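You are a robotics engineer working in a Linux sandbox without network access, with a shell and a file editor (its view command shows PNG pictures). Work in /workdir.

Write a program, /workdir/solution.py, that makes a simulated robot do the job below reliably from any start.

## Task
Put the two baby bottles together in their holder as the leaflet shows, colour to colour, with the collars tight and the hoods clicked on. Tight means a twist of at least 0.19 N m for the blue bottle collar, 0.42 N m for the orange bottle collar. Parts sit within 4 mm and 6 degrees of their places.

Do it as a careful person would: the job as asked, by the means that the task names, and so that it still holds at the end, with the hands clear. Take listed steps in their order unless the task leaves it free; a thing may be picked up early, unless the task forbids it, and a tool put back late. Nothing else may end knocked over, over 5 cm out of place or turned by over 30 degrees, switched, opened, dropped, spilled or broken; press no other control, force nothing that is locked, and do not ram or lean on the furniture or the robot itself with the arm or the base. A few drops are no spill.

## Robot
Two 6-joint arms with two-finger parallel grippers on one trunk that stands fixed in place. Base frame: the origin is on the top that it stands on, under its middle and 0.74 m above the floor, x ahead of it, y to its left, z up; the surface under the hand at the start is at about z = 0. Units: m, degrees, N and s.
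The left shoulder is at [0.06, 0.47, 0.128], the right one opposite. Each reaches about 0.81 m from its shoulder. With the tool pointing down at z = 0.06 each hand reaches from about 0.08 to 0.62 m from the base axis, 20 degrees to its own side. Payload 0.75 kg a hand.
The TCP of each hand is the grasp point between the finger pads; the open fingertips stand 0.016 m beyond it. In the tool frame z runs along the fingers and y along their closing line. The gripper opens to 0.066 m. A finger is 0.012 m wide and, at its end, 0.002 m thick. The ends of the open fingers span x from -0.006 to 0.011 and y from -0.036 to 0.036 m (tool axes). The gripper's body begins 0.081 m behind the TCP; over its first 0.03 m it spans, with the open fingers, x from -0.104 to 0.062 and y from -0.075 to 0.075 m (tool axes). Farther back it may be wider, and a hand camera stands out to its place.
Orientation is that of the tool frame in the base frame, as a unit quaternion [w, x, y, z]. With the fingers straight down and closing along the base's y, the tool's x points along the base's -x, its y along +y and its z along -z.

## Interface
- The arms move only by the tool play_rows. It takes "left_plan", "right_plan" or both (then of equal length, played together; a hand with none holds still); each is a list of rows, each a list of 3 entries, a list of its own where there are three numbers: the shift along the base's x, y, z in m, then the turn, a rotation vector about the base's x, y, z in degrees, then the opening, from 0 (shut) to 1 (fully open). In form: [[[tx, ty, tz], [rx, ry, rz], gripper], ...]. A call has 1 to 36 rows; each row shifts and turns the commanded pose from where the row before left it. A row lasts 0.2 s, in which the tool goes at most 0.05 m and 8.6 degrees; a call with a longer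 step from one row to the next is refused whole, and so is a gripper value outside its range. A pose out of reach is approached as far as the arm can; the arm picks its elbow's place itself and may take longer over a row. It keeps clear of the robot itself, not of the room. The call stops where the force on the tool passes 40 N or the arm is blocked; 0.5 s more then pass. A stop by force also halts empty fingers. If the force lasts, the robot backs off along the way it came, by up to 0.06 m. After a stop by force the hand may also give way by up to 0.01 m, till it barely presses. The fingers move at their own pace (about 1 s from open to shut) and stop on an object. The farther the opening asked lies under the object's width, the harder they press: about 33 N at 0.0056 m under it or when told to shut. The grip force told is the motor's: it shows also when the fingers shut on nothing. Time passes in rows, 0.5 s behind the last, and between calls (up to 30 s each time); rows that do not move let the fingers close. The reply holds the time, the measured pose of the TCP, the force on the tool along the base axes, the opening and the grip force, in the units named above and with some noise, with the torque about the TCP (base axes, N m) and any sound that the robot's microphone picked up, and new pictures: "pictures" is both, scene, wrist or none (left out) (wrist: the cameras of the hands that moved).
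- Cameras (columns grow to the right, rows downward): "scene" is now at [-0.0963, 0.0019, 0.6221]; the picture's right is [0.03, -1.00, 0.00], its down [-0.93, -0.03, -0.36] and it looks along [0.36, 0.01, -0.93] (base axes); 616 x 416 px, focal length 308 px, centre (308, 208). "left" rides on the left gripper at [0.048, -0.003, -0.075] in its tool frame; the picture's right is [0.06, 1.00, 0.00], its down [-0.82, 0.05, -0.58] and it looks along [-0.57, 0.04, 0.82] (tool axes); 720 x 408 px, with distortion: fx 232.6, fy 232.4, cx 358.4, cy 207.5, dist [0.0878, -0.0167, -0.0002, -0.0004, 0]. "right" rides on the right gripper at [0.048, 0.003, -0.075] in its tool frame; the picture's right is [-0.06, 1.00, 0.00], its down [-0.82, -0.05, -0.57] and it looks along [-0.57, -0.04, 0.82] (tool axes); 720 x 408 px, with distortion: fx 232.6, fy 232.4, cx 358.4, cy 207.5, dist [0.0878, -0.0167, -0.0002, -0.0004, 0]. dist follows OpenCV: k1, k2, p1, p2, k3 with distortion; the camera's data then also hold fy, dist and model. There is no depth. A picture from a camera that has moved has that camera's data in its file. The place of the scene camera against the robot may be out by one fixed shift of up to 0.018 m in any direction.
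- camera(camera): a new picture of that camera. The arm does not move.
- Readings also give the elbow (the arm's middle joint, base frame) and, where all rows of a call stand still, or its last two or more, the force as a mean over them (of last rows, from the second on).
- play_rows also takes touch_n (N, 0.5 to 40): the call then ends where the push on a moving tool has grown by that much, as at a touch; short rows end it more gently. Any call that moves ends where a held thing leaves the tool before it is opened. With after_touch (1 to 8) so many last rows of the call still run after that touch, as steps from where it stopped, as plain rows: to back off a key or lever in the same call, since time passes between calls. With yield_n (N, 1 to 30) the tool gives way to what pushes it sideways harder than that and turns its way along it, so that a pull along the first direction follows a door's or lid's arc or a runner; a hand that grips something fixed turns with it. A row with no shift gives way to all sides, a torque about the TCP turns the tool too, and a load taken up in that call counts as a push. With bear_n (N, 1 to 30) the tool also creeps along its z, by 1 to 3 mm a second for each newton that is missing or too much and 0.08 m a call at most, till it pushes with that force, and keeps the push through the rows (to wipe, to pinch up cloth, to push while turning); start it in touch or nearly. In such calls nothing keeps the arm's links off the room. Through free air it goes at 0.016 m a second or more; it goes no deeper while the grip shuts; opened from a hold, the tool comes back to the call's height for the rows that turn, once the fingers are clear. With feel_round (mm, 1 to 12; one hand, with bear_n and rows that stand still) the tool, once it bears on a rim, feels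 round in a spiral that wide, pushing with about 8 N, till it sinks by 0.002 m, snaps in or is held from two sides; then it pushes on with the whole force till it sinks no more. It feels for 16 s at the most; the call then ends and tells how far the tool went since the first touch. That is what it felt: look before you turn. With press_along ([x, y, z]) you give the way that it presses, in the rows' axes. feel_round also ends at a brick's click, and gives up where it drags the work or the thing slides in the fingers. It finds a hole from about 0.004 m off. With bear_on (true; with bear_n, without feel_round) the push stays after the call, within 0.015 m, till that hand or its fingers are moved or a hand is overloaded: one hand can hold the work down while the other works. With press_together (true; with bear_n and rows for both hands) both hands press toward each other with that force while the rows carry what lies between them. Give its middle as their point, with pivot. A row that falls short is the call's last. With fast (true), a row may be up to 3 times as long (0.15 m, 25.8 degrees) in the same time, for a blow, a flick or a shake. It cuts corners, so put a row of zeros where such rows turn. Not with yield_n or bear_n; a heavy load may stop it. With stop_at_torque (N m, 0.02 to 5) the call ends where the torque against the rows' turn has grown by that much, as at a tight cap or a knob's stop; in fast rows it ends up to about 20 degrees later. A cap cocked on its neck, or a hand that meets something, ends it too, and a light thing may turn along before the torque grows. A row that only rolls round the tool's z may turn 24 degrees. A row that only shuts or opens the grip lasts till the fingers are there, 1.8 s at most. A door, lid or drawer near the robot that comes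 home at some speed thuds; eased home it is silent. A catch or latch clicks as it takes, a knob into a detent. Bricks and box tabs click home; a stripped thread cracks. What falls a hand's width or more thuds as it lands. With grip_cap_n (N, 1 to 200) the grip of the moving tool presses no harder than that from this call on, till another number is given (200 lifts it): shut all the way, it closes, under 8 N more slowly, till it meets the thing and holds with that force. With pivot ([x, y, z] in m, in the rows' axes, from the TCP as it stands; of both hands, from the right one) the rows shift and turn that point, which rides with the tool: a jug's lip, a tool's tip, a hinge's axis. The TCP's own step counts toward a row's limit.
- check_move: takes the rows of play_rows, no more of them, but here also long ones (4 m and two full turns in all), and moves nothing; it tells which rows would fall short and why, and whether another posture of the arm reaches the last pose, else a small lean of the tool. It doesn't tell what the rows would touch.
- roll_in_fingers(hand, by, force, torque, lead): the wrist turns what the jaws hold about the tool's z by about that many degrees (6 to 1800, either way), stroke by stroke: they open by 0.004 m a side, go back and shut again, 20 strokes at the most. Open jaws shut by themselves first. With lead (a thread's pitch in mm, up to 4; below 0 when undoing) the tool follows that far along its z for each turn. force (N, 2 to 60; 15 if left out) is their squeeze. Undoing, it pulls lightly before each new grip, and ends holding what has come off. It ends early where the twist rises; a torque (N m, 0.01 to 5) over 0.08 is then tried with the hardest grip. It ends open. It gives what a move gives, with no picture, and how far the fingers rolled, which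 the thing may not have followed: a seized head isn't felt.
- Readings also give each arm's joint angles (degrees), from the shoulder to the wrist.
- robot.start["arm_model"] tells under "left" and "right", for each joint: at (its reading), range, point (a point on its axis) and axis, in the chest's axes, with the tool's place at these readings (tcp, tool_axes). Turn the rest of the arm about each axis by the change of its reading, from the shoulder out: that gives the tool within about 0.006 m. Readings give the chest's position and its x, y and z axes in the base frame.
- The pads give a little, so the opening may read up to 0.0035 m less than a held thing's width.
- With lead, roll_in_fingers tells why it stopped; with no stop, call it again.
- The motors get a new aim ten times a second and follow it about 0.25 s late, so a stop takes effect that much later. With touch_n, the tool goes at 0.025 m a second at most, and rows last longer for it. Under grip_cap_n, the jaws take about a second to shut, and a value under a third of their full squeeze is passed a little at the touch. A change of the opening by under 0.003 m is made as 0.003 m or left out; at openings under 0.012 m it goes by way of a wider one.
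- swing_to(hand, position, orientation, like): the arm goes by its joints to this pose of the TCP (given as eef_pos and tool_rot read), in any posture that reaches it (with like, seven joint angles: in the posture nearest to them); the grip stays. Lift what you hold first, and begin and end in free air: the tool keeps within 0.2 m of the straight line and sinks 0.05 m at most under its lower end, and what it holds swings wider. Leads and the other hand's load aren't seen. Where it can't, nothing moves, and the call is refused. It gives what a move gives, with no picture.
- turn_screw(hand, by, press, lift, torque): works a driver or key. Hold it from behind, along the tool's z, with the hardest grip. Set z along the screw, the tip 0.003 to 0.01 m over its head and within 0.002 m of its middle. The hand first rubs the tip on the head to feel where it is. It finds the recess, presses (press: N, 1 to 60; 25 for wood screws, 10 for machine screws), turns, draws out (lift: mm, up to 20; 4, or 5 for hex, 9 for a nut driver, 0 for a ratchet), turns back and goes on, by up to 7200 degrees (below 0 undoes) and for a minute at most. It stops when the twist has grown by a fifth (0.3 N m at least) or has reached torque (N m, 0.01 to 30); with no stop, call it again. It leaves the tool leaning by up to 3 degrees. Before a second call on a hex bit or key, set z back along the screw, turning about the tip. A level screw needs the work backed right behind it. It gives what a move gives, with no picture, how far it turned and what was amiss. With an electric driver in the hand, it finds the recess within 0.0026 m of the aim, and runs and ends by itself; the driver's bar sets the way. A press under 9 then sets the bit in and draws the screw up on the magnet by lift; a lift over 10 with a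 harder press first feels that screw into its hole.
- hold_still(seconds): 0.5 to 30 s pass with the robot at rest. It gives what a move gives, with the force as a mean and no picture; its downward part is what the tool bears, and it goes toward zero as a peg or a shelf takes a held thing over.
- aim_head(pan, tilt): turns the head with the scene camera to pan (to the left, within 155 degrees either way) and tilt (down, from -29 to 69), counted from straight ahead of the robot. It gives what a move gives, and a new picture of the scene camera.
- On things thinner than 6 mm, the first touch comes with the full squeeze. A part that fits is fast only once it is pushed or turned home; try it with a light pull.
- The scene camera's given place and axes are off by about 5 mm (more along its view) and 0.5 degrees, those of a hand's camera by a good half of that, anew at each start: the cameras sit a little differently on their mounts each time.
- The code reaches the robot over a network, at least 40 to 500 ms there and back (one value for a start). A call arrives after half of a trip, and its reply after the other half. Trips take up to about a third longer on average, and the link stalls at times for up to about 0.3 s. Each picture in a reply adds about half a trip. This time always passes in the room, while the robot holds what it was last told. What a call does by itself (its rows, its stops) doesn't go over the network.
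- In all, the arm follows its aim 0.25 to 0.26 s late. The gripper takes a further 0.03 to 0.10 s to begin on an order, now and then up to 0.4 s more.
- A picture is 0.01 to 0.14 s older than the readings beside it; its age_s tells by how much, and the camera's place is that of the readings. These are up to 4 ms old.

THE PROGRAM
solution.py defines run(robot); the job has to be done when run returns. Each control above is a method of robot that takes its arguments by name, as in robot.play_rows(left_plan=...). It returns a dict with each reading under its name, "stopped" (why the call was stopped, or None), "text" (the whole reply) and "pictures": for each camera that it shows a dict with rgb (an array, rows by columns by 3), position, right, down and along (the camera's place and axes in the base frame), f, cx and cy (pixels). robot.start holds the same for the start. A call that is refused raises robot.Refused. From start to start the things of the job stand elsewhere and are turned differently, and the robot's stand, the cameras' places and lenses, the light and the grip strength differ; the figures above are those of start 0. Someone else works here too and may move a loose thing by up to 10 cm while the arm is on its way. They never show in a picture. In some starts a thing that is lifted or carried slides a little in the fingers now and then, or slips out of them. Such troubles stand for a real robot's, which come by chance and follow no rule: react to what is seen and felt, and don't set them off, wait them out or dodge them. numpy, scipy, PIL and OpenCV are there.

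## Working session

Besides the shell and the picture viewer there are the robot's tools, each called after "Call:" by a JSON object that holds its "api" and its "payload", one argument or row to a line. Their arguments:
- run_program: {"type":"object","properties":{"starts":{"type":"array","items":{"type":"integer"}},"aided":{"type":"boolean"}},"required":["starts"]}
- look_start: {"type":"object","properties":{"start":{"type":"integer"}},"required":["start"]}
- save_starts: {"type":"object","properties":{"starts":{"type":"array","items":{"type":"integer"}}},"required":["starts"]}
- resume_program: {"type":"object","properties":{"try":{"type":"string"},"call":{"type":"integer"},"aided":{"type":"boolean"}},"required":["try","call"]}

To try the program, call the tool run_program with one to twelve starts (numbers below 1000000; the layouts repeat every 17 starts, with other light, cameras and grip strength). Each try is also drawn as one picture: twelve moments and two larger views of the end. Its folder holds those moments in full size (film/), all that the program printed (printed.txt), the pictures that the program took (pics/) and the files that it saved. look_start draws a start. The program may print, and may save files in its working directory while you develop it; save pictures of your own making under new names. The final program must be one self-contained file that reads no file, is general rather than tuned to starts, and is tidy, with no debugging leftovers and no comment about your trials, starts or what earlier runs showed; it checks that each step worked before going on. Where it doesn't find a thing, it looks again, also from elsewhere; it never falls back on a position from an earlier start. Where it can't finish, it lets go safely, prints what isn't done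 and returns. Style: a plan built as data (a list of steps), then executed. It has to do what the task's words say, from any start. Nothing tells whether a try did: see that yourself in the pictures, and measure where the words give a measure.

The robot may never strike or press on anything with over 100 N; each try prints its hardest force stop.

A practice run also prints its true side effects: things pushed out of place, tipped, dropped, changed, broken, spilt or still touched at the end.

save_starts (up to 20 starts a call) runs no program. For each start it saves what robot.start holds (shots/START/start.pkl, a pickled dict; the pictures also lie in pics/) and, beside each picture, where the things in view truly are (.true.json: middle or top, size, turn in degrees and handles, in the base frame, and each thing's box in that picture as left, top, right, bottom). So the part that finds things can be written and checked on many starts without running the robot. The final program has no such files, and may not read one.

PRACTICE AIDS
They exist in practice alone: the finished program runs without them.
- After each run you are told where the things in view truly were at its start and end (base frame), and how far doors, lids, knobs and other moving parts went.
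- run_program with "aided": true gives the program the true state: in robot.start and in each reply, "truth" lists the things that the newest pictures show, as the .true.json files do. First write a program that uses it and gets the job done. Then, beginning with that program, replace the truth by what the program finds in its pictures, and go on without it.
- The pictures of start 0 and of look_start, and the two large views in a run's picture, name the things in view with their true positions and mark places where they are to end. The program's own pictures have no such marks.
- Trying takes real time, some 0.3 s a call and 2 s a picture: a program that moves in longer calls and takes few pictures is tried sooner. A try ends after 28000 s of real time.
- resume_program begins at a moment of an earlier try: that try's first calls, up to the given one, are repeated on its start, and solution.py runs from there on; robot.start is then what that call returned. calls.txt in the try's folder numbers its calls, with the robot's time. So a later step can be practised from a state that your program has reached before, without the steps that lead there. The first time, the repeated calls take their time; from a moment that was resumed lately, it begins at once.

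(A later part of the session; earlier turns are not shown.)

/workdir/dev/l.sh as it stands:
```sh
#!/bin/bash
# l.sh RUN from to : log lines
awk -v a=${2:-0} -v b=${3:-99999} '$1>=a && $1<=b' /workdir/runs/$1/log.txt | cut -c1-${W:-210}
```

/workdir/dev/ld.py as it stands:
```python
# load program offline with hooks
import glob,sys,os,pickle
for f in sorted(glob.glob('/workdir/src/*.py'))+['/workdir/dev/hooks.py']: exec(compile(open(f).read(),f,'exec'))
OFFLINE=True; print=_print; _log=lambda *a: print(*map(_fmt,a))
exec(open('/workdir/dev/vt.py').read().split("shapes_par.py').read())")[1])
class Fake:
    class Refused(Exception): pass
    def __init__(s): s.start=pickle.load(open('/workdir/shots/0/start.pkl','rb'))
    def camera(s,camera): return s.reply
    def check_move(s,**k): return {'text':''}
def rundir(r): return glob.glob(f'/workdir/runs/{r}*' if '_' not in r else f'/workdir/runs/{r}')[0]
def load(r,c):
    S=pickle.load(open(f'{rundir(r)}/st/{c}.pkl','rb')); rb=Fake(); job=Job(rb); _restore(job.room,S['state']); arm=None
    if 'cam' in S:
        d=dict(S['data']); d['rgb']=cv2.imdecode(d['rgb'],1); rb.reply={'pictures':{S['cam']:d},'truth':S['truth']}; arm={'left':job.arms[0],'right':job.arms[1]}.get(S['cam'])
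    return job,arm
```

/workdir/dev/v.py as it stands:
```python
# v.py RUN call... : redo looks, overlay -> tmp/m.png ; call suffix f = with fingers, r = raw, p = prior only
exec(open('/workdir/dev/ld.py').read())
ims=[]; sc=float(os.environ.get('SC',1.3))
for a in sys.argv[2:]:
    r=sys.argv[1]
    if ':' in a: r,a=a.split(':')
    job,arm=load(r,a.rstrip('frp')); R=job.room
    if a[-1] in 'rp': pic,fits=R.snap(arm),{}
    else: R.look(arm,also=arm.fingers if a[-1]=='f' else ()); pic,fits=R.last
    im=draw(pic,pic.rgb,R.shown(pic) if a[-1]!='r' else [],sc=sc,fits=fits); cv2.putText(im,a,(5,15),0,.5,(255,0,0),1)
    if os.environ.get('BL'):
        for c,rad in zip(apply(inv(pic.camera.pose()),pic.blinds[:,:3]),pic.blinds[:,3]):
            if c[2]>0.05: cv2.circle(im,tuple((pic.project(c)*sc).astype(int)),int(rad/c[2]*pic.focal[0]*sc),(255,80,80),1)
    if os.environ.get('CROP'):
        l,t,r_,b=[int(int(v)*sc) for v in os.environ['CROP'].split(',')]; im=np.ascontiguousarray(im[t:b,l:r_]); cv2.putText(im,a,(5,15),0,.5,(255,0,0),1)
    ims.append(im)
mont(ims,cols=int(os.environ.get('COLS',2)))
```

View /workdir/tmp/m.png

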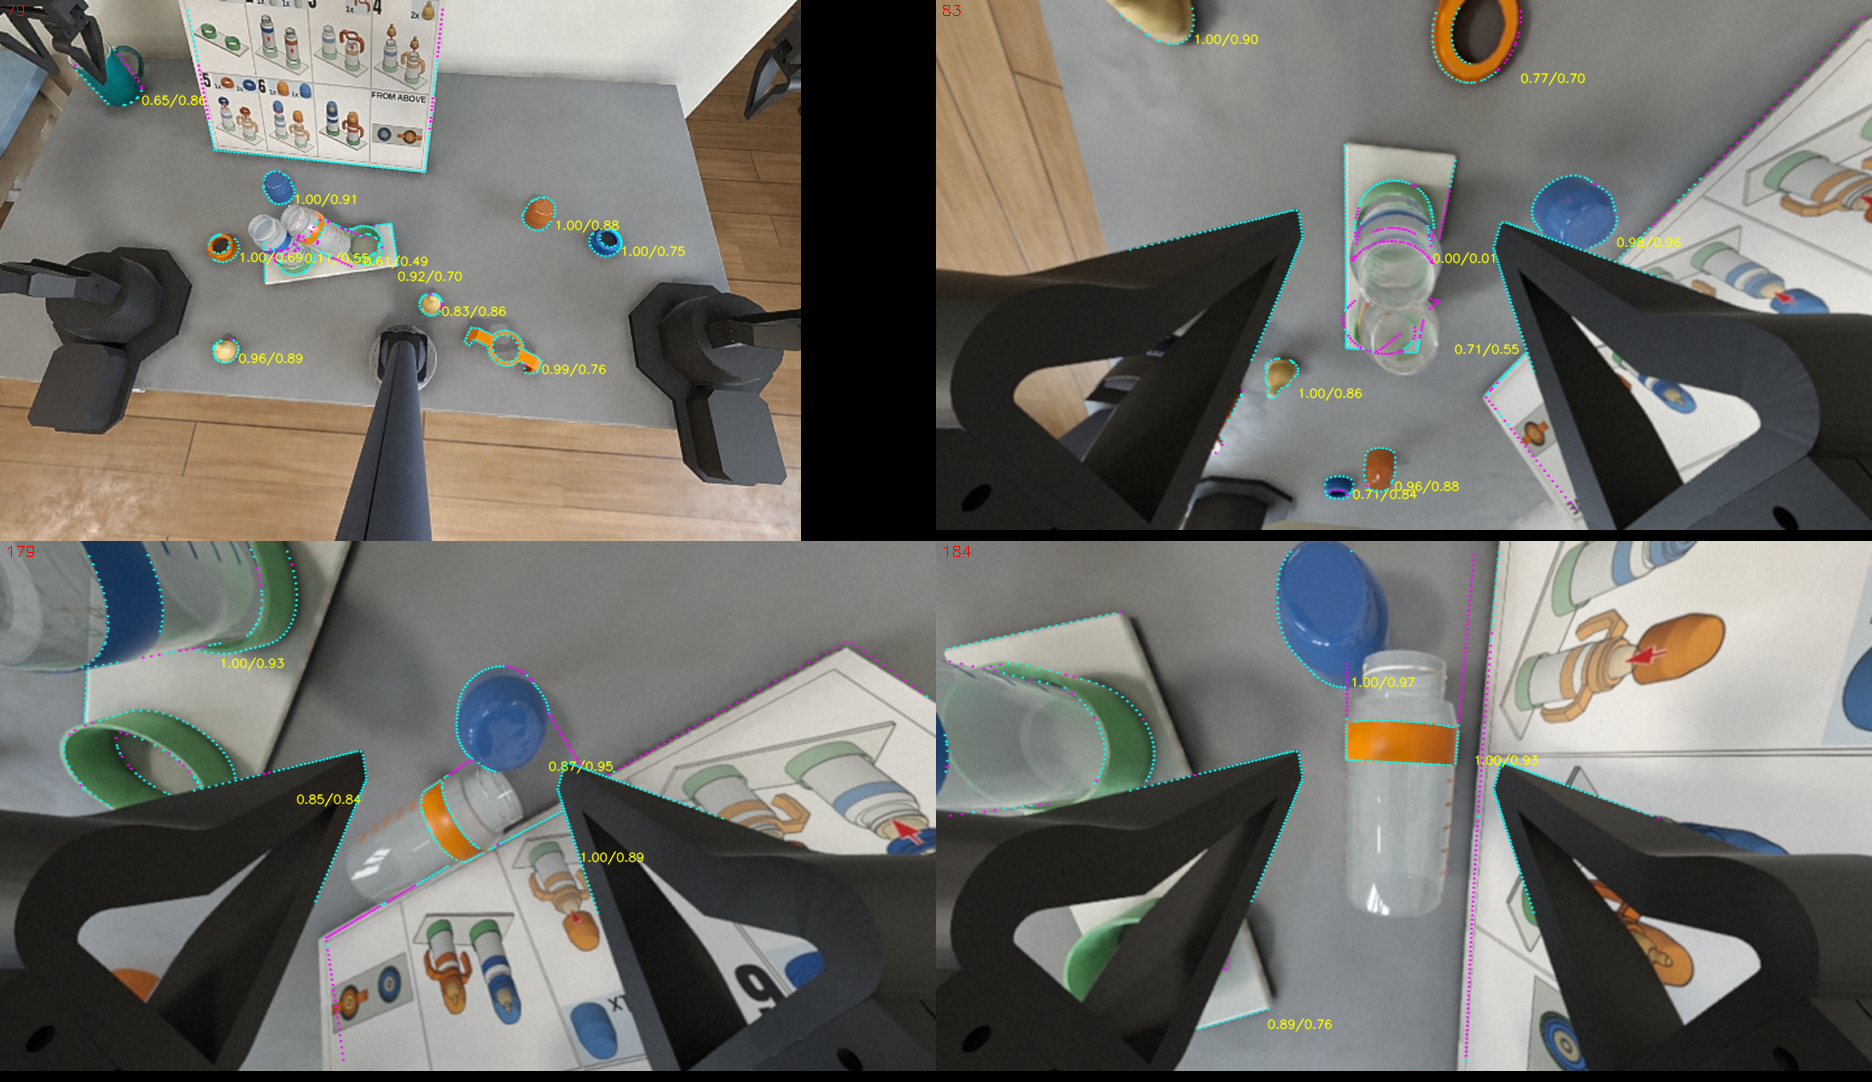

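```bash
cd /workdir && export OMP_NUM_THREADS=1 OPENBLAS_NUM_THREADS=1 && W=230 dev/l.sh 038_start24 133 275 | grep -v "guess\|settle\| go \|STEP" | grep "bteat\|lower\|PRINT\|exam\|confirm\|!!" | sed 's/; \(hold\|obott\|oteat\|hring\|ocoll\|bhood\|mug\)[^;]*//g' | tail -42
```

```text
133 PRINT Trying to fit the blue teat: dev drop
142 look left n=10 bteat 1.00 [8.0, 0.2, -0.5] t0.1/0
142 examined blue teat 1 [np.float64(0.1)]
148 look left n=3 bteat 1.00 [8.1, 0.2, -0.6] t0.2/0; bbott 1.00 [6.5, -0.3, -0.1] t0.2/0
151 look left n=2 bteat 1.00 [8.2, 0.2, -0.6] t0.1/0
159 look left n=3 bteat 1.00 [7.4, -0.2, 0.3] t0.3/0 
162 look left n=2 bteat 0.97 [6.6, -0.7, -0.3] t0.5/0 
164 look left n=3 bteat 0.95 [7.1, -0.5, -0.8] t0.2/0 
167 lower -2 left -1.191 off [0.544, -0.27] 9.7
170 look left n=6 bteat 0.99 [7.1, -0.2, -0.1] t1.0/0; bcoll 0.69 
171 confirm blue teat [0.509, 0.128, 0.03] 1.034
190 look right n=7 oteat 0.90 [5.9, -0.0, -0.0] t0.4/0; bteat 0.98 [7.3, -0.9, -0.2] t0.3/0 
192 look right n=7 oteat 0.89 [6.2, -0.5, -0.2] t0.1/0; bteat 0.98 [7.3, -1.0, -0.2] t0.3/0 
198 lower -2 left -1.028 off [0.6, 0.9] 11.2
201 look right n=9 oteat 0.95 [6.2, -1.2, 0.1] t0.5/0; bteat 0.97 [7.3, -1.0, -0.2] t0.4/0
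202 confirm orange teat [0.532, 0.507, 0.614] 0.7666
219 look left n=7 bcoll 0.89 [7.1, -0.1, 0.2] t0.2/0; bteat 0.93 [7.1, -0.6, -0.1] t0.3/0 
222 look left n=7 bcoll 0.89 [6.7, -0.3, 0.1] t0.4/0; bteat 0.98 [7.5, -0.6, -0.1] t0.4/0 
225 look left n=8 bcoll 0.92 [6.4, 0.4, 0.1] t0.5/0; bteat 0.83 [7.3, -0.7, -0.3] t0.5/0; bbott 1.00 [6.4, -0.1, -0.3] t0.5/0
228 lower 2.75 left 3.101 off [-0.186, -0.688] 4.2
229 lower -2 left -0.03435 off [0.5, -0.9] 6
232 look left n=7 bcoll 0.43 [7.2, -1.7, -3.5] t2.2/11; bteat 0.14 [6.4, -7.7, -3.3] t0.4/32; bbott 0.36 [5.5, -1.1, -0.3] t0.5/0
233 look left n=7 bcoll 0.95 [7.1, -0.1, -0.1] t10.8/11; bteat 0.05 [6.4, -7.6, -3.2] t0.4/32; bbott 0.36 [5.6, -1.0, -0.2] t0.4/0
234 confirm blue collar [-0.2, 1.3, 12.3] 11.09
234 PRINT Trying to fit the blue collar: the blue collar does not sit right
241 look left n=10 bcoll 0.97 [7.6, -0.6, -1.7] t11.7/11; bteat 0.64 [8.1, -6.0, -3.2] t0.9/32
241 examined blue collar 0.9677 [np.float64(0.9), np.float64(11.7)]
249 look left n=8 bcoll 0.91 [7.5, 0.1, -0.3] t12.1/11; bteat 0.27 [8.2, -6.0, -3.2] t1.0/32
256 look left n=9 bcoll 0.97 [7.6, -0.1, -0.2] t0.8/1; bteat 0.00 [4.3, 11.0, 1.8] t1.0/68
262 look left n=7 bcoll 0.87 [6.5, 0.3, 0.7] t1.1/1; bteat 0.42 [4.9, 7.3, 6.8] t1.6/109
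267 lower 2.75 left 7.876 off [-0.6, -0.8] 14.4
269 look left n=7 bcoll 0.68 [6.7, 0.3, 0.2] t1.5/17; bteat 0.17 [1.9, 11.3, 7.8] t1.6/100
271 look left n=7 bcoll 0.67 [6.6, 0.2, 0.4] t1.7/16; bteat 0.27 [0.9, 10.2, 6.8] t1.6/99
272 lower 2.75 left 7.433 off [0.6, -0.9] 14.8
274 look left n=7 bcoll 0.81 [7.4, 0.4, 2.8] t1.4/19; bteat 0.28 [2.0, 11.2, 7.8] t1.6/98
275 look left n=7 bcoll 0.83 [7.3, 0.6, 0.8] t12.0/19; bteat 0.28 [2.0, 11.4, 7.8] t1.6/97
```

```bash
cd /workdir && export OMP_NUM_THREADS=1 OPENBLAS_NUM_THREADS=1 && W=200 dev/l.sh 038_start24 203 233 | grep -v guess; rm -f tmp/m.png; python3 dev/v.py 038_start24 222r 225r 232r 241r >/dev/null; cat dev/tr.py; python3 dev/tr.py 038_start24 blue 218 234;  python3 dev/tr.py 038_start24 teat 218 234
```

```text
205 look scene n=10 oteat 0.62 
205 offer blue collar 1.735 left pitch 30 goal None 0
206 go left [0.149, -0.171, 0.079] allowed 0 corners 2  ends 0.1669 0.04066
210 look left n=1 bcoll 1.00 [3.6, 0.1, -0.5] t0.0/0 
211   settle 1 calls [0.149, -0.173, 0.07] miss [0.1, 0.7, -0.3]
213 look left n=1 bcoll 0.92 [3.6, 0.4, -0.5] t0.1/0 
214   settle 1 calls [0.15, -0.186, 0.021] miss [-0.8, 0.0, -0.4]
215 closed blue collar 0.049
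217 go left [0.168, 0.186, 0.19] allowed 0 corners 4  ends 0.03995 0.016
219 look left n=7 bcoll 0.89 [7.1, -0.1, 0.2] t0.2/0; bteat 0.93 [7.1, -0.6, -0.1] t0.3/0 
220 go left [0.18, 0.154, 0.189] allowed 0 corners 4  ends 0.01654 0.01791
222 look left n=7 bcoll 0.89 [6.7, -0.3, 0.1] t0.4/0; bteat 0.98 [7.5, -0.6, -0.1] t0.4/0 
223   settle 1 calls [0.181, 0.154, 0.182] miss [-0.9, -0.9, 0.7]
224   settle 1 calls [0.181, 0.154, 0.15] miss [0.7, 0.1, -0.3]
225 look left n=8 bcoll 0.92 [6.4, 0.4, 0.1] t0.5/0; bteat 0.83 [7.3, -0.7, -0.3] t0.5/0; bbott 1.00 [6.4, -0.1, -0.3] t0.5/0; oteat 0.86 [6.1, -0.9, -0.4] t0.4/0; hring 1.00 [5.8, -0.5, -0.4] t0.5/0 
227   settle 2 calls [0.18, 0.154, 0.148] miss [-0.3, 0.1, -0.7]
228 lower 2.75 left 3.101 off [-0.186, -0.688] 4.2
229 lower -2 left -0.03435 off [0.5, -0.9] 6
232 look left n=7 bcoll 0.43 [7.2, -1.7, -3.5] t2.2/11; bteat 0.14 [6.4, -7.7, -3.3] t0.4/32; bbott 0.36 [5.5, -1.1, -0.3] t0.5/0; oteat 1.00 [6.1, -0.9, -0.6] t0.5/0; hring 1.00 [5.7, -0.5, -0.4] t0.
233 look left n=7 bcoll 0.95 [7.1, -0.1, -0.1] t10.8/11; bteat 0.05 [6.4, -7.6, -3.2] t0.4/32; bbott 0.36 [5.6, -1.0, -0.2] t0.4/0; oteat 0.98 [6.1, -0.8, -0.6] t0.6/0; hring 1.00 [5.6, -0.5, -0.4] t0
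# tr.py RUN name from to : truth of a thing per call
import pickle,sys,numpy as np
L=pickle.load(open(f'/workdir/runs/{sys.argv[1]}/log.pkl','rb')); a,b=map(int,sys.argv[3:5])
for n,h,aim,read,pose,r in L:
    if a<=n<=b: print(n,h[0],r['time_s'],np.round(pose[:3,3]*1000,1),r[h+'_opening'],r[h+'_force'],[(t['centre'],t['yaw'],t['tilt']) for t in r.get('truth',[]) if any(k in t['name'] for k in sys.argv[2].split(','))])
218 l 464.9 [169.2 186.4 191.1] 0.049 [1.8, -2.6, 3.2] [([0.174, 0.153, 0.064], 96.0, 0), ([0.162, 0.185, 0.179], 39.0, 0), ([0.302, 0.329, 0.022], 164.0, 0)]
221 l 469.9 [180.  153.2 188.2] 0.049 [-0.5, -1.7, 1.7] [([0.174, 0.153, 0.064], 96.0, 0), ([0.174, 0.152, 0.177], 38.0, 0), ([0.302, 0.329, 0.022], 164.0, 0)]
223 l 472.8 [179.7 153.3 183.1] 0.049 [0.0, -3.2, 3.0] [([0.174, 0.153, 0.064], 96.0, 0), ([0.173, 0.152, 0.172], 39.0, 1), ([0.302, 0.329, 0.022], 164.0, 0)]
224 l 475.2 [181.2 154.2 150.1] 0.049 [0.1, 3.1, -1.1] [([0.174, 0.153, 0.064], 96.0, 0), ([0.175, 0.152, 0.139], 39.0, 0), ([0.302, 0.329, 0.022], 164.0, 0)]
226 l 478.1 [179.8 154.9 146.6] 0.049 [-1.4, 3.5, -1.7] [([0.174, 0.153, 0.064], 96.0, 0), ([0.173, 0.153, 0.135], 38.0, 1), ([0.302, 0.329, 0.022], 164.0, 0)]
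227 l 479.7 [180.  154.1 146.9] 0.049 [0.2, -1.3, 0.2] [([0.174, 0.153, 0.064], 96.0, 0), ([0.174, 0.153, 0.136], 38.0, 0), ([0.302, 0.329, 0.022], 164.0, 0)]
228 l 481.8 [180.2 153.3 140.7] 0.049 [-1.2, 0.6, 4.2] [([0.174, 0.153, 0.064], 96.0, 0), ([0.174, 0.152, 0.129], 38.0, 0), ([0.302, 0.329, 0.022], 164.0, 0)]
229 l 483.6 [180.8 153.1 137.6] 0.049 [0.6, -1.0, 6.0] [([0.175, 0.153, 0.064], 108.0, 1), ([0.175, 0.149, 0.131], 33.0, 19), ([0.302, 0.329, 0.022], 164.0, 0)]
230 l 485.9 [180.8 153.1 137.4] 0.049 [-2.6, 3.7, 3.1] [([0.176, 0.153, 0.064], 107.0, 1), ([0.175, 0.149, 0.131], 33.0, 19), ([0.302, 0.329, 0.022], 164.0, 0)]
231 l 487.4 [181.1 152.9 137.6] 0.066 [-1.5, 3.7, -1.1] [([0.175, 0.154, 0.064], 107.0, 0), ([0.175, 0.155, 0.131], 37.0, 11), ([0.302, 0.329, 0.022], 164.0, 0)]
234 l 491.4 [181.3 153.8 189.5] 0.066 [-0.8, -1.1, -3.1] [([0.175, 0.154, 0.064], 107.0, 0), ([0.175, 0.155, 0.131], 37.0, 11), ([0.302, 0.329, 0.022], 164.0, 0)]
218 l 464.9 [169.2 186.4 191.1] 0.049 [1.8, -2.6, 3.2] [([0.174, 0.153, 0.137], -149.0, 0), ([0.154, 0.036, 0.137], -141.0, 0)]
221 l 469.9 [180.  153.2 188.2] 0.049 [-0.5, -1.7, 1.7] [([0.174, 0.153, 0.137], -149.0, 0), ([0.154, 0.036, 0.137], -141.0, 0)]
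223 l 472.8 [179.7 153.3 183.1] 0.049 [0.0, -3.2, 3.0] [([0.174, 0.153, 0.137], -149.0, 0), ([0.154, 0.036, 0.137], -141.0, 0)]
224 l 475.2 [181.2 154.2 150.1] 0.049 [0.1, 3.1, -1.1] [([0.174, 0.153, 0.137], -149.0, 0), ([0.154, 0.036, 0.137], -141.0, 0)]
226 l 478.1 [179.8 154.9 146.6] 0.049 [-1.4, 3.5, -1.7] [([0.174, 0.153, 0.137], -149.0, 0), ([0.154, 0.036, 0.137], -141.0, 0)]
227 l 479.7 [180.  154.1 146.9] 0.049 [0.2, -1.3, 0.2] [([0.174, 0.153, 0.137], -149.0, 0), ([0.154, 0.036, 0.137], -141.0, 0)]
228 l 481.8 [180.2 153.3 140.7] 0.049 [-1.2, 0.6, 4.2] [([0.174, 0.153, 0.137], -148.0, 0), ([0.154, 0.036, 0.137], -141.0, 0)]
229 l 483.6 [180.8 153.1 137.6] 0.049 [0.6, -1.0, 6.0] [([0.175, 0.149, 0.141], -145.0, 5), ([0.154, 0.036, 0.137], -141.0, 0)]
230 l 485.9 [180.8 153.1 137.4] 0.049 [-2.6, 3.7, 3.1] [([0.175, 0.149, 0.141], -145.0, 3), ([0.154, 0.036, 0.137], -141.0, 0)]
231 l 487.4 [181.1 152.9 137.6] 0.066 [-1.5, 3.7, -1.1] [([0.175, 0.16, 0.14], -147.0, 32), ([0.154, 0.036, 0.137], -141.0, 0)]
234 l 491.4 [181.3 153.8 189.5] 0.066 [-0.8, -1.1, -3.1] [([0.175, 0.16, 0.14], -147.0, 32), ([0.154, 0.036, 0.137], -141.0, 0)]
```

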